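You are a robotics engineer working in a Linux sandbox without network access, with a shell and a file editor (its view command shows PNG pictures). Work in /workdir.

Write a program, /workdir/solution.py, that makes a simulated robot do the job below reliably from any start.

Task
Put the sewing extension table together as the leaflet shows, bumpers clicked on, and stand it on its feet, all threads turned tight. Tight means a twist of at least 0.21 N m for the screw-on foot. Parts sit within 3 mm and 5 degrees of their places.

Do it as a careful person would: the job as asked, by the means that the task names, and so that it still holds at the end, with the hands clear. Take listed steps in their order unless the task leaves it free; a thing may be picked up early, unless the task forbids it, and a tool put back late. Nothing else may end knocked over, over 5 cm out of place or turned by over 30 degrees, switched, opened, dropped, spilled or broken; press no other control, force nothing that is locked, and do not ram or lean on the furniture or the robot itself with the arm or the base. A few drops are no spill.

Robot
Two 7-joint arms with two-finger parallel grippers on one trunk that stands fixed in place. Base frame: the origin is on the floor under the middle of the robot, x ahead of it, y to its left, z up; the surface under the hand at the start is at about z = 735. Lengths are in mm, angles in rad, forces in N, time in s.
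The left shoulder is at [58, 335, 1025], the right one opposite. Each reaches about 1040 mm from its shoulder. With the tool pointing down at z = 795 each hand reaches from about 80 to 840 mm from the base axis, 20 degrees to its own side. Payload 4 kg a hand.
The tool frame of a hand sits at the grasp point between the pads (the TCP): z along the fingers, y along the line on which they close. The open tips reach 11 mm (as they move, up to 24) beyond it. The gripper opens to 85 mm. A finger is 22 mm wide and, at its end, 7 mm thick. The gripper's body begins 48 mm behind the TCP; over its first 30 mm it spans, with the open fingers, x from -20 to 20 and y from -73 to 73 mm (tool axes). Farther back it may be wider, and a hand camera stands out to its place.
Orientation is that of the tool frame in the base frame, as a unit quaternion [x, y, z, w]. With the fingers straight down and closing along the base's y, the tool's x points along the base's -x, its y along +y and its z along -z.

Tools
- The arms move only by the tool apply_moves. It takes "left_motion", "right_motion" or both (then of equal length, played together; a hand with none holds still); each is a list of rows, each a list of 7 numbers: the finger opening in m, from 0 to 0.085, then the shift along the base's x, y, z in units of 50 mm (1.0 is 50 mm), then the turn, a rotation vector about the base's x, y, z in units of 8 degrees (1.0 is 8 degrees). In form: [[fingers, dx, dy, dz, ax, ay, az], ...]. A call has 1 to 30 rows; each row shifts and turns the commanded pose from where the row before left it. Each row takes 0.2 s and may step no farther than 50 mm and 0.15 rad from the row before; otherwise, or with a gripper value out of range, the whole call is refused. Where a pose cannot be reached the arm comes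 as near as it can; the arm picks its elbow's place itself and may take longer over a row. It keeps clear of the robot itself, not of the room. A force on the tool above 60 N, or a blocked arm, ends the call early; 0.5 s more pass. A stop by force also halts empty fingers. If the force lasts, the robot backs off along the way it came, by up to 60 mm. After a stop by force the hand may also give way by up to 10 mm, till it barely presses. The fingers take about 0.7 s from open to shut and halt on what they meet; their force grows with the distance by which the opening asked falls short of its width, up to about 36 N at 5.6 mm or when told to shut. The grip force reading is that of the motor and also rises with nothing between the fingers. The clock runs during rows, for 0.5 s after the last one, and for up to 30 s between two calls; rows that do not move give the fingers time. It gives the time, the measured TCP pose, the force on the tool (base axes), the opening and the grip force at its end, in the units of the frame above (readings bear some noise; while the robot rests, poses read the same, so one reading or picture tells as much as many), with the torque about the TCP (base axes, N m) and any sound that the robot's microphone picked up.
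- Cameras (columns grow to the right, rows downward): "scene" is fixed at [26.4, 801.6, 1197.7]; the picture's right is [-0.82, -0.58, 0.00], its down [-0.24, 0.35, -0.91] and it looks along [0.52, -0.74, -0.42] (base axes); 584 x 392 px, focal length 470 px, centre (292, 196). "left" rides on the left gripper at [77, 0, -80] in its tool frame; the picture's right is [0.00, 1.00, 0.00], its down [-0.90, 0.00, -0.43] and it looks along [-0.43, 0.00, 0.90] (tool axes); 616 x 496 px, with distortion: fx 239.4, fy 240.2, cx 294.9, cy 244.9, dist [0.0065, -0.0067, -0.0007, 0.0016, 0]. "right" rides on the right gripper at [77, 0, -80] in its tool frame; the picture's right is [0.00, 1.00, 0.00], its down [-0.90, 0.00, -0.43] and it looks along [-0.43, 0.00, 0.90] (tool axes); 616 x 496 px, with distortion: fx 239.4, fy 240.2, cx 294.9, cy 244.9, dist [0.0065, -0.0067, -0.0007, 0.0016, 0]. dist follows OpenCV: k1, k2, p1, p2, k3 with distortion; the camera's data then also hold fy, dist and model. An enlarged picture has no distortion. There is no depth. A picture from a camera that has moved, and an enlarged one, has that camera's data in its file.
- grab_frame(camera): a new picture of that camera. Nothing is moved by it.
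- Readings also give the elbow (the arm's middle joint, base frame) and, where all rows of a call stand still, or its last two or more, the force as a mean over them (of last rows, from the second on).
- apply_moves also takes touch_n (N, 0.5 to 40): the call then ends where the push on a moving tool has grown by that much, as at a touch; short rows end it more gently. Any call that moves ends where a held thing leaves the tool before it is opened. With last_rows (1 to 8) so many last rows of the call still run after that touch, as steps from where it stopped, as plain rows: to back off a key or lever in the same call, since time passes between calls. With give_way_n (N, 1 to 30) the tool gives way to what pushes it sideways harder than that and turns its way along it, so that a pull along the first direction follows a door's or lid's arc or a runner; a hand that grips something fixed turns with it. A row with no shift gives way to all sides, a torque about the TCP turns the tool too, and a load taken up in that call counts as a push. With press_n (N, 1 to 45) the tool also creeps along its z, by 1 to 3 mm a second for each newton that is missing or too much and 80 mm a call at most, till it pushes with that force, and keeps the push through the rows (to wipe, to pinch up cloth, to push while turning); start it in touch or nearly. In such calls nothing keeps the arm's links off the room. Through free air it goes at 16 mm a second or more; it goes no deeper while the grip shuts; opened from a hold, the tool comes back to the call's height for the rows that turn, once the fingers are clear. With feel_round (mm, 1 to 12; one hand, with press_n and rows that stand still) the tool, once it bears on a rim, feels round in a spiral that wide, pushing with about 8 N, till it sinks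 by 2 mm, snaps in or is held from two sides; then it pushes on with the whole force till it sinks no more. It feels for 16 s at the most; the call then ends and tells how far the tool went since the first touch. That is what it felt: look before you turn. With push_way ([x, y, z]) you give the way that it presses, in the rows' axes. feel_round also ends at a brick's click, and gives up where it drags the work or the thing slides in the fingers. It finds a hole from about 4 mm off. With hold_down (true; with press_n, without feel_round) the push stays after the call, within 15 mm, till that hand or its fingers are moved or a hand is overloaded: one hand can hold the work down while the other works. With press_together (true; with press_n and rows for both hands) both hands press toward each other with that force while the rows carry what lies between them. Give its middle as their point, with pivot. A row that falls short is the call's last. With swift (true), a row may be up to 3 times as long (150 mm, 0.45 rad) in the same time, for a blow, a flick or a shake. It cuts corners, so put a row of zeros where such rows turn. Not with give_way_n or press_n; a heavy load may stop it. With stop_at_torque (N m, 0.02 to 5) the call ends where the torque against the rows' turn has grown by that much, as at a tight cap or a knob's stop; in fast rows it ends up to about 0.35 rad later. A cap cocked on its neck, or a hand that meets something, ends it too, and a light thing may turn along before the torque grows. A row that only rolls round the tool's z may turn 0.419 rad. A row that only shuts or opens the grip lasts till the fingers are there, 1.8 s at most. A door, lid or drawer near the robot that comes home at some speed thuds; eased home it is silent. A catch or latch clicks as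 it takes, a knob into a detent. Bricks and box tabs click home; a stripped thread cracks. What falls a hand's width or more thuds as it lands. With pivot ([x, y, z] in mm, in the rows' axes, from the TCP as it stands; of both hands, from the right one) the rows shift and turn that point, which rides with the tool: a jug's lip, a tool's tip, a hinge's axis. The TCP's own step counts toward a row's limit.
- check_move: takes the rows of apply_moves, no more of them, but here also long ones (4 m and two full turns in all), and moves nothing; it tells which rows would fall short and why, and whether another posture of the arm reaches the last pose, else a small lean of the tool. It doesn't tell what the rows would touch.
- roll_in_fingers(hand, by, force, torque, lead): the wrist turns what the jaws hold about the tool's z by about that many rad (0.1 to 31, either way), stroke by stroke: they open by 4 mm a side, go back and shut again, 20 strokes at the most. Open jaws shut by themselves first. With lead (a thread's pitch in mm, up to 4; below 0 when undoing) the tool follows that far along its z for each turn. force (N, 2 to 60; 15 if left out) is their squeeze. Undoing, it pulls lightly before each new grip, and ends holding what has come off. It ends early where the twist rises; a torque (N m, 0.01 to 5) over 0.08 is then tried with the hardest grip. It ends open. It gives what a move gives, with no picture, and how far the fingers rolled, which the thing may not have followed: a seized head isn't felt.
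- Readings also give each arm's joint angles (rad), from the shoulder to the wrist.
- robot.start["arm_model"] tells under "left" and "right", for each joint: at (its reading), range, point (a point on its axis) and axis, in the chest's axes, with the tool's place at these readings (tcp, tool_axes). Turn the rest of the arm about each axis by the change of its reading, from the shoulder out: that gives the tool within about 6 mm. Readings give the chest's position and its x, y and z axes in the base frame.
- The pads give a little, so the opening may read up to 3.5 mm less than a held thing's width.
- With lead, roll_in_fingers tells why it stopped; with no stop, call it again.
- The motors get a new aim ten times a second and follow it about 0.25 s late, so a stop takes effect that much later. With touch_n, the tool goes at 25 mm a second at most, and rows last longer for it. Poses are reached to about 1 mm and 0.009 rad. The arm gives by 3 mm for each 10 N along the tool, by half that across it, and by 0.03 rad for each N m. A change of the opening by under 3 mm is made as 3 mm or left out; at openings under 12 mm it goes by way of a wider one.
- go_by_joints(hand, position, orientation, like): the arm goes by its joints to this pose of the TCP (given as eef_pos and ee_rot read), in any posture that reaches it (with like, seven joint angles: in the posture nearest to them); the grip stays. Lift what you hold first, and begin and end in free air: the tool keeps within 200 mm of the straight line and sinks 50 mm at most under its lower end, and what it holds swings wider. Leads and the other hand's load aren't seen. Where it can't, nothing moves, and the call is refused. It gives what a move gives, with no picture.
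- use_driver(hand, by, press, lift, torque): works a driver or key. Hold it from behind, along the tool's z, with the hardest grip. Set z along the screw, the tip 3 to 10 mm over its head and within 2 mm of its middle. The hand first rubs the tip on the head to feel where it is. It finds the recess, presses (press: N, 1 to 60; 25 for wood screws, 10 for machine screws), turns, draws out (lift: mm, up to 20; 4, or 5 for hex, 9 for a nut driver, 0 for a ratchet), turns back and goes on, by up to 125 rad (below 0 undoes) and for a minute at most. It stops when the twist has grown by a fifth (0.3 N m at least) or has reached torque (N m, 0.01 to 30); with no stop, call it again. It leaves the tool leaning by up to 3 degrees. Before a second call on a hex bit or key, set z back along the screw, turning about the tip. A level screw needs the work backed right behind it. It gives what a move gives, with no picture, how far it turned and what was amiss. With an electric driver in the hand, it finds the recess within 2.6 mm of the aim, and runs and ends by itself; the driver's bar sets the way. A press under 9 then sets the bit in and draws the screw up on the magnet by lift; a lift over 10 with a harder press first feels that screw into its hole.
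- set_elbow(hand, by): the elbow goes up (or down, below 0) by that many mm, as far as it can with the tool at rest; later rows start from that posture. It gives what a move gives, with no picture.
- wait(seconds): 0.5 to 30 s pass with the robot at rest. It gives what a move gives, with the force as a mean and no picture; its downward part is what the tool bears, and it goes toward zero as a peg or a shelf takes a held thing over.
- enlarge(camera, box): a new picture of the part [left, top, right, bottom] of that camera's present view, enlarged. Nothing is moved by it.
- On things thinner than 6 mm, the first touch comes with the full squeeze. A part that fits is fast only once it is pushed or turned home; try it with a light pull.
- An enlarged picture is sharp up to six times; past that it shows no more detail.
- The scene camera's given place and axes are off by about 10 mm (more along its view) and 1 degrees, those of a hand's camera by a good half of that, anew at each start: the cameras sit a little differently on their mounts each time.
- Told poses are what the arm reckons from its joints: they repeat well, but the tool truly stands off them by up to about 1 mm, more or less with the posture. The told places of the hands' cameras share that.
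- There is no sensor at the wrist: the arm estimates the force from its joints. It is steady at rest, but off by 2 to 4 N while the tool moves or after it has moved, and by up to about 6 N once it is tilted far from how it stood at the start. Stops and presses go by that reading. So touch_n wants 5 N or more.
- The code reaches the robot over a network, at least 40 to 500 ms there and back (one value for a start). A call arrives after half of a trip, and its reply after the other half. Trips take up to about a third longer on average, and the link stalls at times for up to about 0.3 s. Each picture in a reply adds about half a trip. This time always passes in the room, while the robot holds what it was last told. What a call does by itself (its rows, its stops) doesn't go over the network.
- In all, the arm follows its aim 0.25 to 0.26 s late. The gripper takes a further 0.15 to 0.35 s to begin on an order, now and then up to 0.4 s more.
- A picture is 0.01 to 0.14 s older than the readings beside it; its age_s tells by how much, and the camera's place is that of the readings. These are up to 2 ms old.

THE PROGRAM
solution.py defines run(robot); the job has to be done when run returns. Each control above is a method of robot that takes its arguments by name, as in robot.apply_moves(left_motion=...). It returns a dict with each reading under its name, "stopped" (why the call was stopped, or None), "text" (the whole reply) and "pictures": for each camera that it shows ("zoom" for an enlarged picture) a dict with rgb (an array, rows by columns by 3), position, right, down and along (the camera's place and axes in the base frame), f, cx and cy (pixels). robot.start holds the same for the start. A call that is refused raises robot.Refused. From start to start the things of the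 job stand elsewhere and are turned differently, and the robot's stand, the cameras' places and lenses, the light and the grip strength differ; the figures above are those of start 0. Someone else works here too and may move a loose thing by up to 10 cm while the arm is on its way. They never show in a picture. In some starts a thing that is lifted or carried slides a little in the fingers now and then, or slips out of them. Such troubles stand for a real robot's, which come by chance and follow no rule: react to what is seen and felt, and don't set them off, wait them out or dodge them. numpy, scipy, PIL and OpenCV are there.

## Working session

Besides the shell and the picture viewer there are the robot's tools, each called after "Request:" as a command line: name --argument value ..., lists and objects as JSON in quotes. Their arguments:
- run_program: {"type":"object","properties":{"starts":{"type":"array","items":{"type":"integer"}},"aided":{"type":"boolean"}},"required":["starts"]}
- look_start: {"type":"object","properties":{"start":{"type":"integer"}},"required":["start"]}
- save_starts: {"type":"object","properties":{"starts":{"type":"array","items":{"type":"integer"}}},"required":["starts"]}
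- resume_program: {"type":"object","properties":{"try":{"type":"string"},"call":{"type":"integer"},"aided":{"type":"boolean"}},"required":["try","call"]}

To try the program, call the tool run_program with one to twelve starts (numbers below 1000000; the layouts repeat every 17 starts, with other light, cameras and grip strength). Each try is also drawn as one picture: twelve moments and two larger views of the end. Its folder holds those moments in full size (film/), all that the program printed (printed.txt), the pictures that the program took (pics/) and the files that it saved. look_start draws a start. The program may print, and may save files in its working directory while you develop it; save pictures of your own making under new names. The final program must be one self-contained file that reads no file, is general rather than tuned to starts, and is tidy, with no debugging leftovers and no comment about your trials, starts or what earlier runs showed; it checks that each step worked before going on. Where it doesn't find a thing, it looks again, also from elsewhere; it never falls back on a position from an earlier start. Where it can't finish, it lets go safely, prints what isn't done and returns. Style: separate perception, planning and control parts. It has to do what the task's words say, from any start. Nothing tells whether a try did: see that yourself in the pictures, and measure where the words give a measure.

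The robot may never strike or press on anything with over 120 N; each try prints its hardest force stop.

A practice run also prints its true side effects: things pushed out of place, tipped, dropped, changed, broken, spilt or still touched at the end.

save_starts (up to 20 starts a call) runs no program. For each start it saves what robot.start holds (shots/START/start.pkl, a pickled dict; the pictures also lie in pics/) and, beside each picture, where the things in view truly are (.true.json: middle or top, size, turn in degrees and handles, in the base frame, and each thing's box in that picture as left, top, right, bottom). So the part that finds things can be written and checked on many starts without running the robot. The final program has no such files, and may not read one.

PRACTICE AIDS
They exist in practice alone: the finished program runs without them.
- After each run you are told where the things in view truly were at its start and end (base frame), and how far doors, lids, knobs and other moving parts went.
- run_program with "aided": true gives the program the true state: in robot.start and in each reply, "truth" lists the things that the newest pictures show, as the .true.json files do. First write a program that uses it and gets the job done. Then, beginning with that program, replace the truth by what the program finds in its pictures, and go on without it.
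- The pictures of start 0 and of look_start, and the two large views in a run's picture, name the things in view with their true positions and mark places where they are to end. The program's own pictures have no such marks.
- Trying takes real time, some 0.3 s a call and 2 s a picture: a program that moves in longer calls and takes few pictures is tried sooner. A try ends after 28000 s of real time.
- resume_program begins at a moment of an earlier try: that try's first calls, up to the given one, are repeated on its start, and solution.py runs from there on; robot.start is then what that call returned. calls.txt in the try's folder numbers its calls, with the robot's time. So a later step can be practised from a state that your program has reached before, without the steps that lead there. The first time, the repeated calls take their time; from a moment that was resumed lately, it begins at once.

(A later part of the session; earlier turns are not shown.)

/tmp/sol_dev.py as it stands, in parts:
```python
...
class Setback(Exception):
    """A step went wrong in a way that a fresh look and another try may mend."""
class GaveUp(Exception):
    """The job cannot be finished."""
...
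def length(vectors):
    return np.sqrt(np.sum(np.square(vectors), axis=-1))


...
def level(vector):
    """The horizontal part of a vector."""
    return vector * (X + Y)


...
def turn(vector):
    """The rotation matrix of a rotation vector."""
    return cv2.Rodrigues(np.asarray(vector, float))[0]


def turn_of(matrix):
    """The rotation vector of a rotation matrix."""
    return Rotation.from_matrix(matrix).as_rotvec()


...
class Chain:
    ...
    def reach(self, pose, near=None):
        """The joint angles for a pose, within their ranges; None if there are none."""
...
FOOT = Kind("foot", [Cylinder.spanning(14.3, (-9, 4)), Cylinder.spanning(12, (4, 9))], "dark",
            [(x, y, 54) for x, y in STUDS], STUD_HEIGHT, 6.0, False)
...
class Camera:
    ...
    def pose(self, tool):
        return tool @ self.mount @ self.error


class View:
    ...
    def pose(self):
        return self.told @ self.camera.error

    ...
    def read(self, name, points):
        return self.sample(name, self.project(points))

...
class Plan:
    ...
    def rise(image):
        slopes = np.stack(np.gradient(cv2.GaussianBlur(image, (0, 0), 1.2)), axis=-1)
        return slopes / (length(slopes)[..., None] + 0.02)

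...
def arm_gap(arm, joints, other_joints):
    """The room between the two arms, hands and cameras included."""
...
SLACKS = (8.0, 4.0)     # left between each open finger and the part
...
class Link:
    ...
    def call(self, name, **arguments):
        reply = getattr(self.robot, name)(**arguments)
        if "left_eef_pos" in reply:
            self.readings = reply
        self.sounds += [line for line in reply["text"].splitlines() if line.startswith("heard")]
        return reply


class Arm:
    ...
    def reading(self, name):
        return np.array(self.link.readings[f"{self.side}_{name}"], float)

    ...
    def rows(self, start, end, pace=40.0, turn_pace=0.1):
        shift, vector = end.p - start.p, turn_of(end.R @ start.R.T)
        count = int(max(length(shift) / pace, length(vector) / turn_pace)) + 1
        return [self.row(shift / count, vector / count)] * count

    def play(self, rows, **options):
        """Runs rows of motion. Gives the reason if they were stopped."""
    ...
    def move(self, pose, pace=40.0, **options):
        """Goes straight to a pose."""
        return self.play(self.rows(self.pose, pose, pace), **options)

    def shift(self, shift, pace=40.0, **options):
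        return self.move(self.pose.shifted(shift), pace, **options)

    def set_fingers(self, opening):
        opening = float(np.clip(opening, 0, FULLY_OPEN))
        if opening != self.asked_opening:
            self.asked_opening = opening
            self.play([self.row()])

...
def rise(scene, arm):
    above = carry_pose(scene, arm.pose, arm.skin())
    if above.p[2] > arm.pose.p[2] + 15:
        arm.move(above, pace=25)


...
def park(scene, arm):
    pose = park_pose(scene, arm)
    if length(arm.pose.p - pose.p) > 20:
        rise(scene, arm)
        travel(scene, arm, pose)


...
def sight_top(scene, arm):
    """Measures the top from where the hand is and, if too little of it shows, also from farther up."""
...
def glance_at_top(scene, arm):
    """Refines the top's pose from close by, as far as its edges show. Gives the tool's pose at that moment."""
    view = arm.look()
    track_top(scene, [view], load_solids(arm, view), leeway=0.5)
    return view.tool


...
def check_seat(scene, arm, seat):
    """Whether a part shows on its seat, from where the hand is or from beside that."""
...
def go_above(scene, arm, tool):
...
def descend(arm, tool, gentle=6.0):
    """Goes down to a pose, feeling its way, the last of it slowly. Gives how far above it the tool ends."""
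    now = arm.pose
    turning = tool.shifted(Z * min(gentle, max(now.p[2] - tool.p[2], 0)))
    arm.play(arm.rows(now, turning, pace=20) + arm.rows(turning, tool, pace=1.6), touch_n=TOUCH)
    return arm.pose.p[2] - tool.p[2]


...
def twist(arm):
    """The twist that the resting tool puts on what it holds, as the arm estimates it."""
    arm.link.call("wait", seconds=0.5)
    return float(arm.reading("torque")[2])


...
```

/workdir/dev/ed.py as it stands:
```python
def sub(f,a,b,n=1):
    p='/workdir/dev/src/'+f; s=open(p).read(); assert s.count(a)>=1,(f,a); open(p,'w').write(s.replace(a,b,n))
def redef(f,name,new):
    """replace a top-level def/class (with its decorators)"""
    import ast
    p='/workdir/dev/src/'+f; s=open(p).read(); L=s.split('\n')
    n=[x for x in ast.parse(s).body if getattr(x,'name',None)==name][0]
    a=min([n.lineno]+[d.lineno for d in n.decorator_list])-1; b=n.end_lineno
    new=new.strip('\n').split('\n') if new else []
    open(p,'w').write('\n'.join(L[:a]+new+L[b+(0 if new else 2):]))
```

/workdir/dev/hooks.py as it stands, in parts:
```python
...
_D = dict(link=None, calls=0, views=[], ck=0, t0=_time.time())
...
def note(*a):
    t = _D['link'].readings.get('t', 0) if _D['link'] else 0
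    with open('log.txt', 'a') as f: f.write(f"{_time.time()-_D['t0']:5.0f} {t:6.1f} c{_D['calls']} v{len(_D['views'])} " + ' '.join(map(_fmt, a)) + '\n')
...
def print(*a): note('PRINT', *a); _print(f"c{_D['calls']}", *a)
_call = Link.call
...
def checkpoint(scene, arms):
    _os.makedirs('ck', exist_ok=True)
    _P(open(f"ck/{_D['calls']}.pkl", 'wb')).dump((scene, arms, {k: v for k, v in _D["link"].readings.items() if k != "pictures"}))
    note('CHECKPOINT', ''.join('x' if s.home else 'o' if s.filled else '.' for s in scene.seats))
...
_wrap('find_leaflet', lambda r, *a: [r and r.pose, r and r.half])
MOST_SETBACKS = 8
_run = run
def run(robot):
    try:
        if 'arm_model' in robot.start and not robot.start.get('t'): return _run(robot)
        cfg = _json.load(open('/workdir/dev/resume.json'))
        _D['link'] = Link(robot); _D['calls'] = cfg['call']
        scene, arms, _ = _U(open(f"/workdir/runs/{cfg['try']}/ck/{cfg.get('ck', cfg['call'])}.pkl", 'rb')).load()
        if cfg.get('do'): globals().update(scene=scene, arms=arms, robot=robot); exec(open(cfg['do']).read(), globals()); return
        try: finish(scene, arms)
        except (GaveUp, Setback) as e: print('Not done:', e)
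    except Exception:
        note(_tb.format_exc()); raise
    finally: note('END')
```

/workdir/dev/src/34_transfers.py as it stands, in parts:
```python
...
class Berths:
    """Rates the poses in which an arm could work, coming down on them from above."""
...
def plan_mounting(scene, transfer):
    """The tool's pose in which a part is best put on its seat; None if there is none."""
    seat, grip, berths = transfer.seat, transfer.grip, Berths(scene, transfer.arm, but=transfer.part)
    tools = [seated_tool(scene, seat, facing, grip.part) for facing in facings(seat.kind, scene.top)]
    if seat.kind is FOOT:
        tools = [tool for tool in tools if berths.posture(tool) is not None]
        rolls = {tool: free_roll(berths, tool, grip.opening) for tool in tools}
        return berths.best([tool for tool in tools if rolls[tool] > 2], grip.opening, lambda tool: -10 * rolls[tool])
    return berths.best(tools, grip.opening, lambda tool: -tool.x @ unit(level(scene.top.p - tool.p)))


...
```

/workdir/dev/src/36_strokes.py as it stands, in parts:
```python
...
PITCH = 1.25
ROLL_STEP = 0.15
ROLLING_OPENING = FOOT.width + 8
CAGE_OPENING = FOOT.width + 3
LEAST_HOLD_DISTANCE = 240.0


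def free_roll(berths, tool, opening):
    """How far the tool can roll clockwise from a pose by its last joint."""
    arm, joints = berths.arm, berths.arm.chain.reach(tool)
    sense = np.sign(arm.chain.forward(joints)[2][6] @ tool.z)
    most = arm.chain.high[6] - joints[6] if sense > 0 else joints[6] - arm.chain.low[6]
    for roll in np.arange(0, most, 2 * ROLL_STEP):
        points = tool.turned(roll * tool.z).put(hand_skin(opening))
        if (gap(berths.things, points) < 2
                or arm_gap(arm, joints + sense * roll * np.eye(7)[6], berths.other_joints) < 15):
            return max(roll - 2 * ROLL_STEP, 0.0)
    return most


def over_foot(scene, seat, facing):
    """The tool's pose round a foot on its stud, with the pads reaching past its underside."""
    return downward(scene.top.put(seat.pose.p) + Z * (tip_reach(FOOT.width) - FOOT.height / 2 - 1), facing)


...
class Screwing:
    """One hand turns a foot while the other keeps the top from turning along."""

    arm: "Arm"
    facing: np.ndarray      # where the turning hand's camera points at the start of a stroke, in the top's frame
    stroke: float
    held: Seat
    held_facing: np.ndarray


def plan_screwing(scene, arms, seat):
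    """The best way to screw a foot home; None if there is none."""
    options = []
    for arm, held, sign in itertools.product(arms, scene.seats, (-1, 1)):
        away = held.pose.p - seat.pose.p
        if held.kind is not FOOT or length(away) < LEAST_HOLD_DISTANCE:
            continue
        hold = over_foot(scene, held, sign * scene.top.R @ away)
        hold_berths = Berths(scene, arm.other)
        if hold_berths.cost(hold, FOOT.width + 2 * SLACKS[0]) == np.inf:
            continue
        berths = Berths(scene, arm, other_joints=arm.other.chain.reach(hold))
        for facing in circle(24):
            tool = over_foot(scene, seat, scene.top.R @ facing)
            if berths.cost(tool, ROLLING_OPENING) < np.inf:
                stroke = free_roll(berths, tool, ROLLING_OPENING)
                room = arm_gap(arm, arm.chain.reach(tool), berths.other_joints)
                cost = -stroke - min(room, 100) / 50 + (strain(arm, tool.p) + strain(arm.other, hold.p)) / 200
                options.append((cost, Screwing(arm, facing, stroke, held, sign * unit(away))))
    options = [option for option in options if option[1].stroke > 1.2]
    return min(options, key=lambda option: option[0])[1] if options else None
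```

```bash
cd /workdir; cat dev/src/38_hauls.py dev/src/26_locating.py; cat dev/xlib.py dev/x3.py; cat dev/lg.sh; ls runs
```

```text
# ======================================================================================
# Planning: turning the table over
# ======================================================================================
# The table is dragged to where there is room, tipped on to a long side, and tipped again on to its feet.

SIDE_LEAN = 99.1 * DEG      # on a long side, it rests on the top's edge and on two feet
BACK_OFF = 60.0             # the straight way in to a grip and out of it
TABLE_PARTS = [Part(seat.kind, seat.pose) for seat in Scene().seats]
TABLE_SKIN = np.vstack([solid.skin(25) for solid in TOP_SOLIDS]
                       + [part.pose.put(FOOT.skin) for part in TABLE_PARTS if part.kind is FOOT])


@dataclass
class Haul:
    """One hand moves the table by a leg or a brace."""

    arm: "Arm"
    tool: Pose          # in the top's frame
    width: float
    path: list          # the poses of the top

    @property
    def opening(self):
        return self.width + 2 * SLACKS[0]

    def tools(self):
        return [top @ self.tool for top in self.path]


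def backed_off(tool, distance=BACK_OFF):
    return tool.shifted(-distance * tool.z)


def table_solids(but=None):
    return TOP_SOLIDS + [solid for part in TABLE_PARTS if part is not but for solid in part.solids()]


def rolled(top, way, angle):
    """The poses through which the table rolls over its edges toward a level direction."""
    count, floor, path = int(angle / (2 * DEG)) + 1, top.put(TABLE_SKIN)[:, 2].min(), [top]
    step = np.cross(Z, way) * angle / count
    for _ in range(count):
        edge = TABLE_SKIN[path[-1].turned(step / 2).put(TABLE_SKIN)[:, 2].argmin()]
        pose = path[-1].turned(step, about=path[-1].put(edge))
        path.append(pose.shifted(Z * (floor - pose.put(TABLE_SKIN)[:, 2].min())))
    return path


def slid(start, end):
    """The poses through which the table slides and turns between two poses."""
    shift, vector = end.p - start.p, turn_of(end.R @ start.R.T)
    count = int(max(length(shift) / 8, length(vector) / (2.5 * DEG))) + 1
    return [start.shifted(share * shift).turned(share * vector) for share in np.linspace(0, 1, count + 1)]


@functools.lru_cache(maxsize=None)
def corner_grips(side):
    """Tool poses in the top's frame that take a leg or a foot of one long side from outside, with their widths."""
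    grips, slopes = [], {LEG: (-26, -20, -14, 30, 37), FOOT: (50, 60, 68, 76, 84)}
    for part in (part for part in TABLE_PARTS if part.kind in slopes and side * part.pose.p[1] > 0):
        others, width = table_solids(but=part), part.kind.width
        for slope, sign in itertools.product(np.array(slopes[part.kind]) * DEG, (-1, 1)):
            frame = axes(-side * np.cos(slope) * Y - np.sin(slope) * Z, sign * Z)
            middles = part.pose.p + np.outer(spread(-8, 8, 1) if part.kind is LEG else [-2.5], Z)
            tools = [Pose(middle - 14 * frame[:, 2], frame) for middle in middles]
            rooms = [min([gap(others, tool.put(hand_skin(width)))]
                         + [gap(others, backed_off(tool, back).put(hand_skin(width + 2 * SLACKS[0])))
                            for back in (0, 15, 30)]) for tool in tools]
            if max(rooms) > 2:
                grips.append((tools[int(np.argmax(rooms))], width))
    return grips


def brace_grips():
    """Tool poses in the top's frame that take a brace from above."""
    return [downward(part.pose.p + (tip_reach(BRACE.width) - 2) * Z, facing)
            for part in TABLE_PARTS if part.kind is BRACE for facing in (X, -X)]


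def haul_cost(scene, haul):
    """How awkward a haul is for its arm; infinite if the arm cannot do it with room to spare."""
    arm, tools, skin = haul.arm, haul.tools(), hand_skin(haul.opening)
    first, last = backed_off(tools[0]), backed_off(tools[-1])
    way = ([(carry_pose(Scene(scene.board, haul.path[0]), first, skin), haul.path[0]), (first, haul.path[0])]
           + list(zip(tools, haul.path))[:-1:4]
           + [(tools[-1], haul.path[-1]), (last, haul.path[-1]),
              (carry_pose(Scene(scene.board, haul.path[-1]), last, skin), haul.path[-1])])
    parked, walls, postures, room = arm.other.chain.reach(park_pose(scene, arm.other)), scene.keep_off() + [TRUNK], [], 60.0
    for tool, top in way:
        joints = arm.chain.reach(tool, postures[-1] if postures else None)
        if joints is None or (postures and abs(joints - postures[-1]).max() > 0.8):
            return np.inf
        postures.append(joints)
        bones, hand = arm.chain.bones(joints)[20:], tool.put(skin)
        room = min(room, gap(walls, hand, room), arm_gap(arm, joints, parked), 2 * gap(scene.ground(), hand),
                   gap(walls[:-1] + scene.ground() + placed(TOP_SOLIDS, top), bones, 200) - ARM_RADIUS)
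        if room < 8:
            return np.inf
    margin = min((postures - arm.chain.low).min(), (arm.chain.high - postures).min())
    swings = 0.3 * abs(np.diff(postures, axis=0)).sum() + 0.1 * abs(postures[0] - arm.joints).max()
    return 30 / room + 0.2 / (margin + 0.02) + swings


def best_haul(scene, hauls):
    """The least awkward of some hauls, with its cost."""
    return min(((haul_cost(scene, haul), haul) for haul in hauls), key=lambda option: option[0], default=(np.inf, None))


def has_room(scene, path):
    return all(gap(scene.keep_off(), top.put(TABLE_SKIN)) > 4 for top in path[::3] + path[-1:])


def is_on_board(scene, top, margin):
    """Whether the table's feet are over the board, with some to spare."""
    feet = scene.board.take(top.put([part.pose.p for part in TABLE_PARTS if part.kind is FOOT]))
    return np.all(abs(feet[:, :2]) < BOARD_HALF - margin)


def plan_tipping(scene, arms, top, way, angle):
    """The best haul that tips the table toward a direction, with its cost."""
    path = rolled(top, way, angle)
    if not (has_room(scene, path) and is_on_board(scene, path[-1], 12)):
        return np.inf, None
    side = -1 if is_on_its_face(top) and top.y @ way > 0 or top.y[2] < -0.5 else 1
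    return best_haul(scene, [Haul(arm, *grip, path) for arm in arms for grip in corner_grips(side)])


def plan_from_face(scene, arms, top):
    """The first of the two hauls that turn over a table which lies on its face, with the cost of both."""
    options = [(np.inf, None)]
    for way in (top.y, -top.y):
        on_side = rolled(top, way, SIDE_LEAN)[-1]
        cost = plan_tipping(scene, arms, on_side, way, np.pi - SIDE_LEAN)[0]
        if cost < np.inf:
            first_cost, haul = plan_tipping(scene, arms, top, way, SIDE_LEAN)
            options.append((cost + first_cost, haul))
    return min(options, key=lambda option: option[0])


def plan_dragging(scene, arms):
    """A haul that drags the table to, or toward, a place where it can be turned over; None if there is none."""
    places = [scene.board @ Pose((x, y, PLATE)) for x in (-18, 0, 18) for y in (-15, -50, -100, -160)]
    costs = [plan_from_face(scene, arms, place)[0] for place in places]
    note("places", np.array(costs))
    if min(costs) == np.inf:
        return None
    place = places[int(np.argmin(costs))]
    paths = [slid(scene.top, goal) for goal in (place, place.turned(np.pi * Z))]
    for share in (1, 0.7, 0.4):
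        parts = [path[:int(share * len(path)) + 1] for path in paths if len(path) < min(map(len, paths)) + 15]
        cost, haul = best_haul(scene, [Haul(arm, tool, BRACE.width, path) for path in parts if has_room(scene, path)
                                       for arm in arms for tool in brace_grips()])
        if cost < np.inf:
            return haul
    return None


def plan_haul(scene, arms):
    """The next haul toward standing the table on its feet; None if there is none."""
    if is_on_its_face(scene.top):
        cost, haul = plan_from_face(scene, arms, scene.top)
        return haul if cost < np.inf else plan_dragging(scene, arms)
    onward = unit(level(scene.top.z))
    for way, angle in ((onward, np.pi - SIDE_LEAN), (-onward, SIDE_LEAN)):
        cost, haul = plan_tipping(scene, arms, scene.top, way, angle)
        if cost < np.inf:
            return haul
    return None
# ======================================================================================
# Perception: locating the top and the parts
# ======================================================================================

SOME_MERIT, GOOD_MERIT = 0.5, 0.8
HOLE_MARK = 0.18
SEAT_TOLERANCE = 2.8


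def locate_top(scene, guess, views, screens=(), leeway=5.0):
    """The top's pose, found from a guess that is about `leeway` off; None if the views do not show it there."""
    attitude, tilt = Pose(R=guess.R), 0.01 if is_on_its_feet(guess) else FIXED
    reaches = [reach for reach in (24, 16, 9, 6, 3, 2, 1, 1) if reach < 3 + 2 * leeway]
    fit = fit_shape(Assembly(scene, attitude), Pose(guess.p), views, reaches,
                    (leeway, leeway, 0.6, tilt, tilt, leeway / 200), screens)
    note("top", fit, (fit.pose.p - guess.p), turn_of(fit.pose.R)[2] / DEG)
    return fit.pose @ attitude if fit.match > 0.6 and fit.count > 25 and fit.doubt < 0.8 else None


def search_top(scene, views, screens=()):
    """The top's pose, wherever it lies on its face or, once put together, stands; None if it is not found."""
    top = locate_top(scene, scene.top, views, screens, leeway=20)
    top = top or locate_top(scene, find_top(views, scene.board.p[2] + PLATE).pose, views, screens)
    if top is None and scene.is_assembled():
        standing = upside_down(find_top(views, scene.board.p[2] + TABLE_HEIGHT).pose.shifted(-PLATE * Z))
        return locate_top(scene, standing, views, screens)
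    return top


def list_loose_parts(scene, views):
    """Notes in the scene the parts that are neither fitted nor held, as far as the views show them."""
    plan, scene.loose = Plan(scene.board, WORK_AREA, 2.0), []
    for kind in (BUMPER, LEG, BRACE, FOOT):
        wanted = scene.missing(kind)
        if wanted == 0:
            continue
        fits = find_braces(plan, views) if kind is BRACE else find_round_parts(scene, plan, views, kind, wanted)
        for fit in sorted(fits, key=merit, reverse=True):
            ruled_out = any(length(fit.pose.p - point) < 12 for point in scene.blanks)
            if (scene.missing(kind) and merit(fit) > (GOOD_MERIT if ruled_out else SOME_MERIT)
                    and gap(scene.things(), fit.pose.p[None]) > 3):
                # From afar, squat parts look much alike however they lie: a closer look will tell.
                scene.loose.append(Part(kind, fit.pose if kind.reversible else Pose(fit.pose.p)))


def closed_end(kind, pose, views, screens):
    """The direction of a part's end without a hole, as far as an end shows; otherwise None."""
    sightings = []
    for end, view in itertools.product((-1, 1), views):
        face = pose.shifted(end * pose.z * kind.height / 2)
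        rings = face.put(np.array([1.5, 0.36 * kind.width])[:, None, None] * circle(12))
        squareness = end * face.z @ unit(view.pose.p - face.p)
        covered = hidden(screens, view.pose.p, rings, 0.5)
        if squareness > 0.25 and view.sees(rings).all() and not covered.any():
            middle, rim = np.median(view.read("dark", rings), axis=1)
            sightings.append((squareness, end, abs(middle - rim)))
    if not sightings:
        return None
    _, end, mark = max(sightings)
    note("ends", np.array(sightings).ravel())
    return pose.z * (-end if mark > HOLE_MARK else end)


def upside_down(pose):
    return pose.turned(np.pi * pose.x)


def examine_round_part(scene, part, views):
    shape, screens = SHAPES[part.kind], scene.things(but=part)

    def best_of(guesses, reaches):
        fits = [(fit_shape(shape, guess, views, reaches, freedom, screens), freedom) for guess, freedom in guesses]
        return max(fits, key=lambda entry: merit(entry[0]))

    fit, _ = best_of([(part.pose, PROPPED), *resting_poses(scene, part.kind, part.pose.p)],
                     (14, 9, 5, 3, 2))
    way = None if part.kind.reversible else closed_end(part.kind, fit.pose, views, screens + scene.surfaces())
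    way = fit.pose.z * np.sign(fit.pose.z @ part.pose.z + 1e-9) if way is None else way
    guesses = [(guess if guess.z @ way > 0 else upside_down(guess), freedom)
               for guess, freedom in resting_poses(scene, part.kind, fit.pose.p)]
    fit, freedom = best_of(guesses, (6, 4, 3, 2))
    if merit(fit) < GOOD_MERIT:
        free = fit_shape(shape, fit.pose, views, (6, 4, 3, 2), PROPPED, screens)
        if merit(free) > 1.5 * merit(fit):
            fit, freedom = free, PROPPED
    return fit_shape(shape, fit.pose, views, (2, 1.5), freedom, screens)


def examine_brace(scene, part, views):
    shape, screens = SHAPES[BRACE], scene.things(but=part)
    fit = fit_shape(shape, part.pose, views, (5, 4, 3, 2, 1.5), (FREE, FREE, 5, 0.3, 0.1, 0.1), screens)
    if abs(fit.pose.x[2]) > 1 * DEG or abs(fit.pose.y[2]) > 6 * DEG:
        return fit
    flat = Pose(fit.pose.p, axes(Z, fit.pose.x))
    return fit_shape(shape, flat, views, (2, 1.5, 1), (FREE, FREE, 2, FIXED, FIXED, 0.1), screens)


def examine(scene, part, views):
    """A loose part's pose as close views show it; None if it is not there."""
    fit = (examine_brace if part.kind is BRACE else examine_round_part)(scene, part, views)
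    if merit(fit) < SOME_MERIT or fit.doubt > 2.5:
        return None
    return upside_down(fit.pose) if part.kind.reversible and fit.pose.z[2] < 0 else fit.pose


def locate_load(kind, pose, view, freedom):
    """Fits the held part in one view. The fit's pose is in the tool frame."""
    fit = fit_shape(SHAPES[kind], view.tool @ pose, [view], (4, 3, 2, 1, 1), freedom)
    fit.pose = view.tool.inverse() @ fit.pose
    return fit


def apparent_shift(kind, camera, before, after):
    """How far a held part has moved between two poses, across the line of sight of the hand's camera."""
    eye, start, end = camera.pose(Pose()).p, before.put(kind.skin), after.put(kind.skin)
    ahead = start[:, 0] > -20
    return length(np.cross(end - start, unit(start - eye))[ahead]).max()


def offset_from_seat(scene, seat, views):
    """How far a part lies from its seat, in the top's frame; None if it does not show there."""
    pose = scene.top @ seat.pose
    screens = placed([solid for other in scene.seats if other.filled and other is not seat
                      for solid in placed(other.kind.solids, other.pose)], scene.top)
    fit = fit_shape(SHAPES[seat.kind], pose, views, (8, 5, 3, 2, 1), (0.4, 0.4, 10, 0.005, 0.005, 0.005), screens)
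    note("seat", seat.kind.name, fit, pose.take(fit.pose.p))
    return pose.take(fit.pose.p) if merit(fit) > SOME_MERIT else None


def is_seated(scene, seat, views):
    """Whether a part shows on its seat. One that is still to be driven home may stand higher."""
    offset = offset_from_seat(scene, seat, views)
    highest = SEAT_TOLERANCE + (0 if seat.home else seat.kind.drive)
    return offset is not None and length(level(offset)) < SEAT_TOLERANCE and -4 < offset[2] < highest
L,Rr=arms
link=L.link
def tq(arm,n=4,sec=0.5):
    v=[]
    for _ in range(n):
        link.call('wait',seconds=sec); v.append(arm.reading('torque')[2])
    return np.array(v)
def tru(arm):
    r=link.call('grab_frame',camera=arm.side); out=[]
    for t in r.get('truth') or []:
        c=t['centre']
        if 'foot' in t['name'] and length(level(np.array(c,float)-arm.pose.p))<30: out.append(f"foot {c} {t['yaw']}")
        if 'table top' in t['name']: out.append(f"top {c[:2]} {t['yaw']}")
    return ' '.join(out)
exec(open('/workdir/dev/xlib.py').read(),globals())
L.asked_opening=0.0; Rr.asked_opening=CAGE_OPENING
L.set_fingers(ROLLING_OPENING+4)
track_top(scene,[L.look()])
seat=[s for s in scene.seats if s.kind is FOOT][0]
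away=unit(level(Rr.pose.p-L.pose.p))
mid=over_foot(scene,seat,away if L.pose.x@away>0 else -away)
Rr.set_fingers(0)
def pic(): L.look(scene.top.put(seat.pose.p),22)
def stroke(a,step=0.15,dz=0,n=2):
    L.move(mid.turned(a/2*Z).shifted(dz*Z)); pic(); L.set_fingers(0)
    roll(L,a,step); t0=L.reading('torque')[2]; v=tq(L,n); op=L.opening; g=L.reading('grip_force')
    L.set_fingers(ROLLING_OPENING); w=tq(L,1)
    note(f'stroke {a} step {step} dz {dz} net',t0-w.mean(),v-w.mean(),op,g,tru(L))
def rif(by,torque):
    L.move(mid); pic()
    r=link.call('roll_in_fingers',hand='left',by=by,torque=torque,lead=1.25,force=15)
    L.asked_opening=L.opening
    note('RIF',by,torque,r['stopped'],[l for l in r['text'].split('\n') if not l.startswith(('right','chest','left_e','left_j'))],L.pose,tru(L))
stroke(-1.3)
rif(3,0.3); rif(3,0.3); rif(2,0.5)
stroke(0.6); stroke(0.6,dz=2.5); stroke(0.6,dz=5); stroke(0.6,dz=-3); stroke(0.8,step=0.41); stroke(0.6,step=0.02)
L.move(mid); pic()
#!/bin/bash
# lg.sh try from to [grep]: log lines of calls from..to, shortened
awk -v a=$2 -v b=$3 '{c=substr($3,2)+0; if ($3 ~ /^c[0-9]/ && c>=a && c<=b) print}' /workdir/runs/$1/log.txt | grep -E "${4:-.}" | sed -E 's/^ *[0-9]+ +//; s/ tilt / /; s/ +/ /g; s/\[ /[/g; s/ \]/]/g; s/z\[0\. 0\. 1\.\] //; s/stopped apply_moves stopped in row/stop row/; s/: the force on the tool changed.*/ touch/' | cut -c1-${W:-150}
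002_start4
003_start4
004_start4
005_start4
006_start4
007_start4
008_start4
009_start4
010_start106
010_start21
010_start38
010_start55
010_start72
010_start89
011_start0
011_start13
011_start6
011_start9
012_start0
012_start13
012_start4
012_start9
013_start0
013_start13
013_start4
013_start9
015_start19
015_start20
015_start22
015_start27
016_start19
017_start19
018_start19
```

```bash
cd /workdir; cat runs/018_start19/log.txt | cut -c1-700; grep -n -E "start thread|stroke|wind" runs/015_start27/log.txt | cut -c1-200 | head -60
```

```text
   15  964.5 c504 v1 top <[430.87 -47.25 749.7 ] tilt [0. 0.] m0.98 c11.9 n255 d0.31> [-0.03 -0.8  -0.62] -1.40
   44  977.7 c514 v2 stroke -1.3 step 0.15 dz 0 net -0.02 [-0.03 -0.05] 28.30 35.8 top [433.0, -47.0] -91.0 foot [349.0, 79.0, 813.0] -141.0
   81  997.9 c517 v3   stopped roll_in_fingers the twist at the wrist rose to the torque asked for
   82  997.9 c518 v3 RIF 3 0.30 the twist at the wrist rose to the torque asked for ['t: 997.9', 'left_ft_force: [-0.2, -0.4, 1.8]', 'left_mean force: [-0.09, -0.41, 1.7]', 'left_torque: [0.02, 0.03, 0.08]', 'left_opening: 43.2', 'left_grip_force: 0.1', 'fingers rolled: 1.798', 'strokes: 3', 'stopped: the twist at the wrist rose to the torque asked for'] P[348.8  80.3 825.4] z[ 0.  0. -1.] yaw 67.57 top [433.0, -47.0] -91.0 foot [349.0, 79.0, 813.0] 127.0
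  116 1015.0 c521 v4   stopped roll_in_fingers the twist at the wrist rose to the torque asked for
  117 1015.0 c522 v4 RIF 3 0.30 the twist at the wrist rose to the torque asked for ['t: 1015.0', 'left_ft_force: [-1.4, -0.3, 1.5]', 'left_mean force: [-1.5, -0.17, 1.57]', 'left_torque: [0.09, -0.02, -0.08]', 'left_opening: 43.2', 'left_grip_force: 0.1', 'fingers rolled: 0.017', 'strokes: 2', 'stopped: the twist at the wrist rose to the torque asked for'] P[348.6  79.9 827. ] z[ 0.  0. -1.] yaw 110.78 top [433.0, -47.0] -91.0 foot [349.0, 79.0, 813.0] 127.0
  163 1036.0 c526 v5 RIF 2 0.50 None ['t: 1036.0', 'left_ft_force: [0.7, -0.5, 1.1]', 'left_mean force: [-0.02, -0.2, 1.28]', 'left_torque: [0.07, 0.2, 0.06]', 'left_opening: 43.2', 'left_grip_force: 0.0', 'fingers rolled: 2.007', 'strokes: 3'] P[349.   79.9 825.9] z[-0.  0. -1.] yaw 11.02 top [434.0, -46.0] -91.0 foot [352.0, 81.0, 813.0] 114.0
  196 1050.6 c535 v6 stroke 0.6 step 0.15 dz 0 net 0.19 [-0.19  0.11] 28.80 36.1 top [433.0, -47.0] -91.0 foot [350.0, 79.0, 813.0] 114.0
  222 1062.0 c544 v7 stroke 0.6 step 0.15 dz 2.5 net 0.18 [ 0.03 -0.13] 28.80 36.1 top [433.0, -47.0] -90.0 foot [349.0, 79.0, 813.0] 114.0
  244 1072.8 c553 v8 stroke 0.6 step 0.15 dz 5 net 0.27 [-0.13 -0.12] 28.80 35.7 top [433.0, -47.0] -91.0 foot [349.0, 79.0, 813.0] 114.0
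  270 1083.5 c562 v9 stroke 0.6 step 0.15 dz -3 net 0.23 [-0.05  0.09] 28.80 36.2 top [433.0, -47.0] -91.0 foot [349.0, 79.0, 813.0] 114.0
  306 1094.4 c571 v10 stroke 0.8 step 0.41 dz 0 net 0.09 [ 0.06 -0.16] 28.30 35.7 top [432.0, -47.0] -90.0 foot [348.0, 78.0, 813.0] 114.0
  346 1110.8 c581 v11 stroke 0.6 step 0.02 dz 0 net 0.15 [ 0.14 -0.22] 28.80 35.7 top [433.0, -47.0] -91.0 foot [349.0, 79.0, 813.0] 113.0
  349 1112.5 c583 v12 END
240:  890 1040.7 c556 v206 start thread 5.84 -1.30 [ 0.7 -0.3  1.6]
259:  967 1095.1 c583 v216 start thread 5.65 -2.10 [-1.8  0.4  2.5]
282: 1041 1153.5 c614 v228 start thread 5.71 -1.30 [-1.4 -0.2  0.9]
307: 1108 1207.6 c649 v241 start thread 5.78 -1.00 [-1.7 -3.1  0.9]
315: 1166 1278.9 c673 v247 stroke 11.01 False -0.14 -0.14 [-0.3  0.6 -0.1] [ 0.6 -1.8  1.3]
316: 1204 1306.0 c683 v247 stroke 16.30 False -0.05 -0.01 [0.2 0.5 0. ] [ 1.4 -0.5  0.9]
317: 1234 1333.2 c693 v247 stroke 21.60 False 0.11 -0.03 [-0.3  0.1 -0.2] [ 1.1 -0.7  1.7]
318: 1271 1361.3 c704 v247 stroke 26.89 False 0.01 0.06 [0.8 0.2 0.2] [1.  1.  1.2]
319: 1332 1401.3 c717 v247 stroke 32.18 False -0.05 -0.05 [ 0.  -0.7 -0.2] [ 0.9 -0.7  1. ]
321: 1388 1435.2 c739 v247 wind up [ 0.1   0.06  0.17  0.02  0.04 -0.07  0.16 -0.07] 0.00
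323: 1432 1451.5 c755 v247 wind up [-0.45  0.11  0.26  0.3   0.26  0.04  0.29  0.21] 0.00
325: 1444 1456.5 c759 v247 wind up [-0.21  0.48] 0.00
326: 1453 1460.0 c762 v247 stroke 34.83 True 0.39 0.33 [ 0.5  0.3 -0.7] [1.5 0.1 2.5]
334: 1515 1537.0 c789 v253 stroke 10.90 False -0.07 -0.13 [-0.3 -0.5 -0.1] [ 1.9 -1.8  1. ]
336: 1567 1569.9 c811 v253 wind up [ 0.24  0.23  0.16  0.12  0.07 -0.13  0.07  0.16] -0.06
337: 1578 1576.7 c815 v253 stroke 16.15 False 0.09 0.06 [-0.1 -0.1 -0.7] [ 0.8 -1.1  2.6]
338: 1606 1601.6 c825 v253 stroke 21.39 False -0.09 -0.02 [-0.5 -0.2 -0.9] [ 0.1 -0.5  2.1]
339: 1637 1628.9 c836 v253 stroke 26.64 False -0.10 0.05 [0.1 0.5 0.4] [ 2.3 -0.3  2.9]
340: 1696 1666.9 c849 v253 stroke 31.89 False -0.04 -0.18 [-0.4  0.2  0.1] [ 1.5 -1.   1.3]
342: 1745 1701.4 c871 v253 wind up [-0.17 -0.05  0.03  0.   -0.19 -0.11 -0.14 -0.19] 0.12
344: 1792 1719.1 c887 v253 wind up [-0.15  0.02 -0.23  0.13  0.01  0.14  0.12  0.16] 0.12
346: 1826 1731.1 c899 v253 wind up [-0.38  0.14  0.07  0.19  0.35  0.49] 0.12
347: 1835 1734.8 c902 v253 stroke 34.74 True 0.11 0.12 [ 1.2 -0.1 -0.5] [-0.3  0.6  1.8]
355: 1890 1790.3 c929 v259 stroke 11.13 False 0.08 0.02 [-0.1 -0.4  0.6] [ 1.1 -1.2  0.9]
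356: 1924 1817.5 c939 v259 stroke 16.48 False 0.07 0.03 [ 0.6  0.8 -0.6] [ 1.3 -1.5  0.8]
357: 1959 1843.5 c949 v259 stroke 21.83 False 0.02 0.08 [0.4 0.5 0.3] [ 2.6 -1.7  0.6]
358: 2008 1871.5 c960 v259 stroke 27.18 False 0.04 0.08 [-0.3 -0.5 -0.5] [ 0.7 -0.5  0.3]
359: 2090 1913.5 c973 v259 stroke 32.53 False 0.07 0.01 [-0.6  0.6 -0.5] [ 1.5 -1.8  0.5]
361: 2152 1941.7 c991 v259 wind up [-0.04  0.09  0.06  0.23  0.18  0.4 ] 0.07
362: 2160 1945.2 c994 v259 stroke 34.10 True 0.35 0.23 [-0.2 -0.6 -0.3] [ 0.4 -0.5  0.4]
370: 2223 2005.5 c1021 v265 stroke 11.13 False 0.06 -0.01 [0.2 0.2 0.2] [ 1.5 -0.9  1.1]
371: 2254 2031.4 c1031 v265 stroke 16.43 False -0.03 -0.03 [0.7 0.4 0.5] [-0.1 -1.1  1.7]
372: 2293 2057.4 c1041 v265 stroke 21.73 False -0.13 -0.01 [ 0.2  0.2 -1. ] [ 0.9 -0.7  1.3]
373: 2340 2085.3 c1052 v265 stroke 27.03 False -0.07 0.04 [ 0.4 -0.7  0.4] [-0.2 -1.9 -0.1]
375: 2422 2125.8 c1075 v265 wind up [-0.06  0.01  0.1   0.1   0.02 -0.09  0.06 -0.05] 0.09
376: 2447 2136.4 c1080 v265 stroke 32.33 False -0.03 -0.01 [ 0.6 -0.4 -1.1] [-0.5 -1.6  0.7]
378: 2507 2168.1 c1100 v265 wind up [-0.19  0.18  0.34  0.24  0.23  0.26  0.4 ] 0.13
379: 2516 2171.6 c1103 v265 stroke 34.21 True 0.21 0.12 [-0.1 -1.2 -0.5] [1.2 0.5 1.6]
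```

```bash
cd /workdir; for s in 19 20; do echo == $s; grep -E "start thread|stroke 3|stroke 2[3-9]|seat foot|FOOT" runs/015_start$s/log.txt | cut -c1-190; done; ls runs/015_start27 | head -30; grep -n CHECKPOINT runs/015_start27/log.txt | tail -9
```

```text
== 19
  516  575.0 c341 v134 start thread 5.64 -1.50 [ 0.2 -0.3 -1.2]
  519  577.5 c345 v136 seat foot <[345.31  77.04 816.85] tilt [ 0.01 -0.  ] m0.83 c8.4 n40 d0.75> [-0.02  0.07  4.63]
  580  647.3 c370 v144 start thread 5.79 -1.30 [-0.4 -0.1  1.2]
  583  649.7 c374 v146 seat foot <[514.85  75.62 817.63] tilt [-0.   -0.01] m0.75 c3.4 n36 d0.71> [-0.01  0.09  5.07]
  631  697.3 c397 v154 start thread 5.84 -1.40 [ 0.1 -0.7 -0.4]
  634  699.7 c401 v156 seat foot <[ 346.83 -173.19  818.11] tilt [ 0.01 -0.01] m0.88 c13.0 n43 d0.77> [0.03 0.1  4.15]
  704  759.2 c428 v166 start thread 5.73 -1.40 [ 1.5  1.2 -0.6]
  707  761.7 c432 v168 seat foot <[ 516.66 -171.06  817.83] tilt [ 0.01 -0.01] m0.86 c8.7 n42 d0.73> [0.03 0.14 4.51]
  871  909.7 c483 v172 stroke 27.05 False 0.05 -0.08 [ 0.4 -0.1  0. ] [-0.3 -0.6  0.6]
  942  946.3 c496 v172 stroke 32.39 False 0.07 0.13 [0.  0.2 0.9] [-0.6 -0.1  1.4]
 1107 1030.4 c555 v172 stroke 37.75 False -0.06 0.00 [ 0.   1.  -0.7] [-0.6 -0.4  1.1]
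 1208 1158.7 c617 v188 stroke 37.82 True 0.25 0.07 [-0.1  0.4  0. ] [-0.6 -2.1  1.4]
 1212 1163.3 c623 v190 seat foot <[389.09  61.66 813.2 ] tilt [-0.01 -0.  ] m0.94 c16.5 n45 d0.76> [0.01 0.03 0.61]
 1409 1342.7 c692 v194 stroke 27.02 False 0.03 0.00 [ 0.   0.4 -0.2] [0.2 0.1 3. ]
 1510 1395.4 c720 v194 stroke 32.32 False 0.11 0.14 [ 1.1  0.5 -0.1] [ 0.8 -1.   2.2]
 1644 1451.0 c760 v194 stroke 34.12 True 0.40 0.28 [-0.4 -1.6 -0.4] [-1.1 -1.8  0.6]
 1648 1455.7 c766 v196 seat foot <[555.25  43.13 812.64] tilt [-0.    0.01] m0.79 c11.2 n38 d0.76> [ 0.07  0.01 -0.12]
 1832 1620.4 c827 v200 stroke 27.46 False -0.10 -0.07 [0.2 0.  0. ] [ 1.   1.7 -1.7]
 1899 1658.9 c840 v200 stroke 32.86 False 0.00 -0.05 [-0.1  0.1  0.2] [-0.1  2.2 -0.2]
 2017 1712.5 c879 v200 stroke 34.87 True 0.32 0.25 [-1.4  0.2 -0.6] [ 0.3 -0.6 -0.2]
 2022 1717.8 c885 v202 seat foot <[ 361.47 -188.19  812.72] tilt [-0.01  0.01] m0.85 c7.7 n41 d0.80> [ 0.06 -0.01 -0.13]
 2194 1860.1 c939 v206 stroke 26.98 False -0.12 0.05 [-0.3 -0.4  0.1] [1.1 1.3 0.5]
 2263 1896.5 c952 v206 stroke 32.28 False -0.08 -0.01 [-0.1  1.  -0.7] [ 0.2  0.3 -0.5]
 2480 1977.3 c1015 v206 stroke 35.51 True 0.24 0.21 [ 0.4 -1.1 -0.7] [ 0.9  0.1 -1.4]
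 2485 1982.0 c1021 v208 seat foot <[ 523.46 -208.39  812.42] tilt [0.   0.01] m0.88 c6.6 n43 d0.75> [ 0.03 -0.02 -1.09]
== 20
  590  647.2 c383 v147 start thread 5.77 -1.50 [0.  1.5 2.5]
  593  649.5 c387 v149 seat foot <[518.98 219.2  818.54] tilt [-0.   -0.02] m0.90 c5.7 n45 d0.71> [-0.06  0.12  5.08]
  639  696.5 c415 v160 start thread 1.19 0.00 [1.8 0.3 0.9]
  642  698.8 c419 v162 seat foot <[522.86 -31.43 819.62] tilt [-0.01  0.01] m0.80 c7.3 n39 d0.72> [0.09 0.02 6.09]
  690  736.1 c441 v170 start thread 5.66 -1.10 [0.  0.3 1.8]
  694  738.4 c445 v172 seat foot <[354.11 -32.92 818.58] tilt [-0.01 -0.  ] m0.88 c5.6 n42 d0.73> [ 0.07 -0.01  5.15]
  796  847.2 c514 v196 start thread 5.78 -1.30 [-1.  -0.2  8.9]
  799  849.7 c518 v198 seat foot <[350.   217.79 817.68] tilt [ 0.01 -0.  ] m0.80 c7.8 n40 d0.69> [-0.11 -0.07  4.57]
  976 1008.8 c590 v204 seat foot <[349.69 217.72 815.31] tilt [-0.01  0.01] m0.79 c7.7 n38 d0.75> [0.19 0.14 2.07]
 1192 1181.3 c660 v208 stroke 27.37 False -0.09 -0.12 [ 0.6 -0.3  0.3] [-1.1  0.9  1.7]
 1273 1230.6 c688 v208 stroke 32.77 False -0.44 -0.03 [-1.2 -0.5 -1. ] [-0.6  0.2  0. ]
 1323 1263.9 c713 v208 stroke 34.19 True 0.13 0.20 [-0.1 -0.2 -0.4] [ 1.1 -0.2  2. ]
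 1327 1268.0 c719 v210 seat foot <[520.5  221.16 813.65] tilt [-0.01  0.  ] m0.83 c12.7 n40 d0.76> [ 0.04  0.01 -0.32]
 1493 1404.6 c778 v214 stroke 27.31 False 0.09 -0.16 [0.6 0.2 0.1] [0.3 0.8 0.9]
 1561 1441.5 c792 v214 stroke 32.73 False -0.02 -0.03 [-0.1  0.8 -0.1] [0.9 0.3 1.4]
 1682 1493.7 c837 v214 stroke 34.59 True 0.29 0.23 [-1.  -0.4 -1.1] [0.7 1.3 1. ]
 1686 1497.9 c843 v216 seat foot <[349.15 -26.96 812.47] tilt [-0.01 -0.  ] m0.94 c6.9 n45 d0.79> [ 0.07 -0.12  0.08]
 1900 1654.9 c906 v220 stroke 27.93 False 0.02 -0.05 [-0.5  0.3 -0.6] [0.5 0.4 1.4]
 1984 1693.8 c919 v220 stroke 33.28 False -0.12 -0.19 [0.5 0.2 0.9] [-0.2  1.2  1.1]
 2039 1722.2 c939 v220 stroke 34.27 True 0.14 0.33 [-1.2  0.4 -0.1] [1.1 0.4 1.2]
 2043 1726.5 c945 v222 seat foot <[516.78 -27.03 812.82] tilt [-0.01 -0.01] m0.92 c5.1 n44 d0.78> [ 0.06 -0.01  0.25]
calls.txt
ck
film
film.png
log.txt
pics
printed.txt
solution.py
views
292: 1064 1181.5 c632 v235 CHECKPOINT xxoooooooo.o
310: 1111 1209.9 c653 v243 CHECKPOINT xxoooooooooo
329: 1458 1465.2 c768 v249 CHECKPOINT xxooooooxooo
350: 1839 1739.3 c908 v255 CHECKPOINT xxooooooxxoo
365: 2164 1949.9 c1000 v261 CHECKPOINT xxooooooxxxo
382: 2520 2176.2 c1109 v267 CHECKPOINT xxooooooxxxx
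389: 2614 2268.3 c1146 v278 CHECKPOINT xxooooooxxxx
395: 2692 2357.0 c1184 v289 CHECKPOINT xxooooooxxxx
401: 2757 2427.6 c1223 v301 CHECKPOINT xxooooooxxxx
```

```bash
cd /workdir; cat > dev/src/46_screwing.py <<'EOF'
# ======================================================================================
# Control: screwing
# ======================================================================================

FREE_TURN = 31.5        # a foot turns at least this far before it bears on its leg
MOST_TURN = 65.0
JAMMED_TWIST = 0.6
TIGHT_TWIST = 0.3


def roll(arm, angle, **options):
    """Rolls the tool clockwise, following the thread. Gives how far it went and whether it was stopped."""
    count, start = int(abs(angle) / ROLL_STEP) + 1, arm.pose
    row = arm.row(-Z * PITCH * angle / count / (2 * np.pi), -Z * angle / count)
    done = 0.0
    for first in range(0, count, 18):
        stopped = arm.play([row] * min(18, count - first), **options)
        done, start = done + turn_of(arm.pose.R @ start.R.T) @ -Z, arm.pose
        if stopped:
            return done, True
    return done, False


def start_thread(scene, arm, seat):
    """Turns the foot that rests on its stud until the thread holds it."""
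    stroke = free_roll(Berths(scene, arm), arm.pose, arm.joints, ROLLING_OPENING)
    arm.shift(-1.5 * Z)
    seat.turned, _ = roll(arm, stroke, stop_at_torque=JAMMED_TWIST)
    note("start thread", seat.turned, arm.reading("ft_force"))


def centre_on_foot(scene, arm, seat, facing):
    tool = glance_at_top(scene, arm)
    arm.play(arm.rows(tool, over_foot(scene, seat, scene.top.R @ facing)))


def reach_foot(scene, arm, seat, facing, opening):
    """Brings the open fingers down round a foot."""
    arm.set_fingers(FOOT.width + 2 * SLACKS[0])
    go_above(scene, arm, over_foot(scene, seat, scene.top.R @ facing))
    sight_top(scene, arm)
    if descend(arm, over_foot(scene, seat, scene.top.R @ facing), gentle=0) > 2:
        raise Setback("the fingers met something on their way to a foot")
    centre_on_foot(scene, arm, seat, facing)
    arm.set_fingers(opening)


def grip_foot(arm):
    arm.set_fingers(0)
    if abs(arm.opening - FOOT.width) > 3:
        raise Setback("the fingers missed a foot")


def run_down(arm, seat, stroke):
    """Turns a foot on in long strokes till it is nearly down. Gives how far the tool is left rolled."""
    start, rolled, jammed = arm.pose, 0.0, False
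    while seat.turned < FREE_TURN - 0.2 and not jammed:
        if rolled:
            roll(arm, -rolled)
            arm.move(start)
        grip_foot(arm)
        rolled, jammed = roll(arm, min(stroke, FREE_TURN - seat.turned), stop_at_torque=JAMMED_TWIST)
        seat.turned += rolled
        arm.set_fingers(ROLLING_OPENING)
        note("stroke", seat.turned, jammed, arm.pose.p - start.p)
    return rolled


def twist_foot(arm, angle, twist):
    """Turns a foot on by an angle, or till it takes a twist. Gives how far it went and whether it took that twist."""
    reply = arm.link.call("roll_in_fingers", hand=arm.side, by=angle, torque=twist, lead=PITCH)
    arm.asked_opening = arm.opening
    note("twist", angle, twist, reply.get("fingers rolled"), reply.get("strokes"), reply["stopped"], arm.pose, tru(arm))
    return float(reply["fingers rolled"]), "torque asked" in (reply["stopped"] or "")


def tighten(scene, plan, seat):
    """Turns a foot on till it takes the full twist twice in a row without giving way."""
    arm, proven = plan.arm, False
    while seat.turned < MOST_TURN:
        centre_on_foot(scene, arm, seat, plan.last_facing)
        rolled, took = twist_foot(arm, LAST_STROKE, TIGHT_TWIST)
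        seat.turned += max(rolled, 0.1)
        if took and proven and rolled < 0.25:
            return
        proven = took
    raise GaveUp("a foot turns without getting tight")


def screw_home(scene, arms, seat):
    plan = plan_screwing(scene, arms, seat)
    if plan is None:
        raise GaveUp("the hands cannot both reach the top to screw a foot on")
    arm, holder = plan.arm, plan.arm.other
    for each in arms:
        park(scene, each)
    reach_foot(scene, holder, plan.held, plan.held_facing, CAGE_OPENING)
    reach_foot(scene, arm, seat, plan.facing, ROLLING_OPENING)
    rolled = run_down(arm, seat, plan.stroke)
    roll(arm, plan.last_start - rolled)
    checkpoint(scene, arms)
    grip_foot(holder)
    tighten(scene, plan, seat)
    seat.home = True
    for each in (holder, arm):
        each.set_fingers(FOOT.width + 2 * SLACKS[0])
        rise(scene, each)
    if not check_seat(scene, arm, seat):
        seat.home = False
        raise Setback("a foot does not show on its seat")
EOF
python3 - <<'EOF'
import sys; sys.path.insert(0,'dev')
from ed import *
f='dev/src/36_strokes.py'
s=open(f).read()
s=s.replace('''def free_roll(berths, tool, opening):
    """How far the tool can roll clockwise from a pose by its last joint."""
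    arm, joints = berths.arm, berths.arm.chain.reach(tool)
''','''def free_roll(berths, tool, joints, opening):
    """How far the tool can roll clockwise from a pose by its last joint."""
    arm = berths.arm
''')
s=s.replace('''LEAST_HOLD_DISTANCE = 240.0
''','''LEAST_HOLD_DISTANCE = 240.0
LAST_STROKE = 1.4
''')
s=s.replace('''    stroke: float
    held: Seat
    held_facing: np.ndarray
''','''    stroke: float
    held: Seat
    held_facing: np.ndarray

    @property
    def last_start(self):
        """How far into a stroke the tightening begins.

        A foot that slips in the fingers walks along the pads. So these lie along the line to the other hand,
        which keeps the top from following.
        """
        along = np.arctan2(np.cross(self.held_facing, self.facing)[2], self.held_facing @ self.facing) % np.pi
        wanted = along - LAST_STROKE / 2 + np.pi * np.arange(-1, 3)
        possible = np.clip(wanted, 0.1, self.stroke - LAST_STROKE)
        return possible[np.argmin(abs(possible - wanted) - 1e-3 * possible)]

    @property
    def last_facing(self):
        return turn(-self.last_start * Z) @ self.facing
''')
s=s.replace('''                stroke = free_roll(berths, tool, ROLLING_OPENING)
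                room = arm_gap(arm, arm.chain.reach(tool), berths.other_joints)
''','''                joints = arm.chain.reach(tool)
                stroke = free_roll(berths, tool, joints, ROLLING_OPENING) - 0.3
                room = arm_gap(arm, joints, berths.other_joints)
''')
s=s.replace("option[1].stroke > 1.2]","option[1].stroke > LAST_STROKE + 0.1]")
open(f,'w').write(s)
f='dev/src/34_transfers.py'
s=open(f).read()
s=s.replace("free_roll(berths, tool, grip.opening) for","free_roll(berths, tool, transfer.arm.chain.reach(tool), grip.opening) for")
open(f,'w').write(s)
s=open('dev/hooks.py').read()
s=s.replace("MOST_SETBACKS = 8\n",'''MOST_SETBACKS = 8
def tru(arm):
    if not _D.get('aided'): return ''
    r=_call(arm.link,'grab_frame',camera=arm.side); out=[]; _D['calls'] += 1
    for t in r.get('truth') or []:
        c=t['centre']
        if 'foot' in t['name'] and length(level(np.array(c,float)-arm.pose.p))<30: out.append(f"foot {c} {t['yaw']}")
        if 'table top' in t['name']: out.append(f"top {c[:2]} {t['yaw']}")
    return ' '.join(out)
''')
s=s.replace("""    try:
        if 'arm_model'""","""    _D['aided'] = 'truth' in robot.start
    try:
        if 'arm_model'""")
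s=s.replace("""_D['calls'] = cfg['call']
""","""_D['calls'] = cfg['call']; _D['aided'] = cfg.get('aided')
""")
open('dev/hooks.py','w').write(s)
EOF
cat dev/resume.json; grep -n "roll_in" runs/018_start19/calls.txt | head -3; python3 - <<'EOF'
import pickle,glob
print(open('/workdir/runs/018_start19/printed.txt').read()[:500])
EOF
```

```text
{"try":"015_start19","call":502,"ck":432,"do":"/workdir/dev/x3.py"}
517:517 997.9 s roll_in_fingers
521:521 1015.0 s roll_in_fingers
525:525 1036.0 s roll_in_fingers
```

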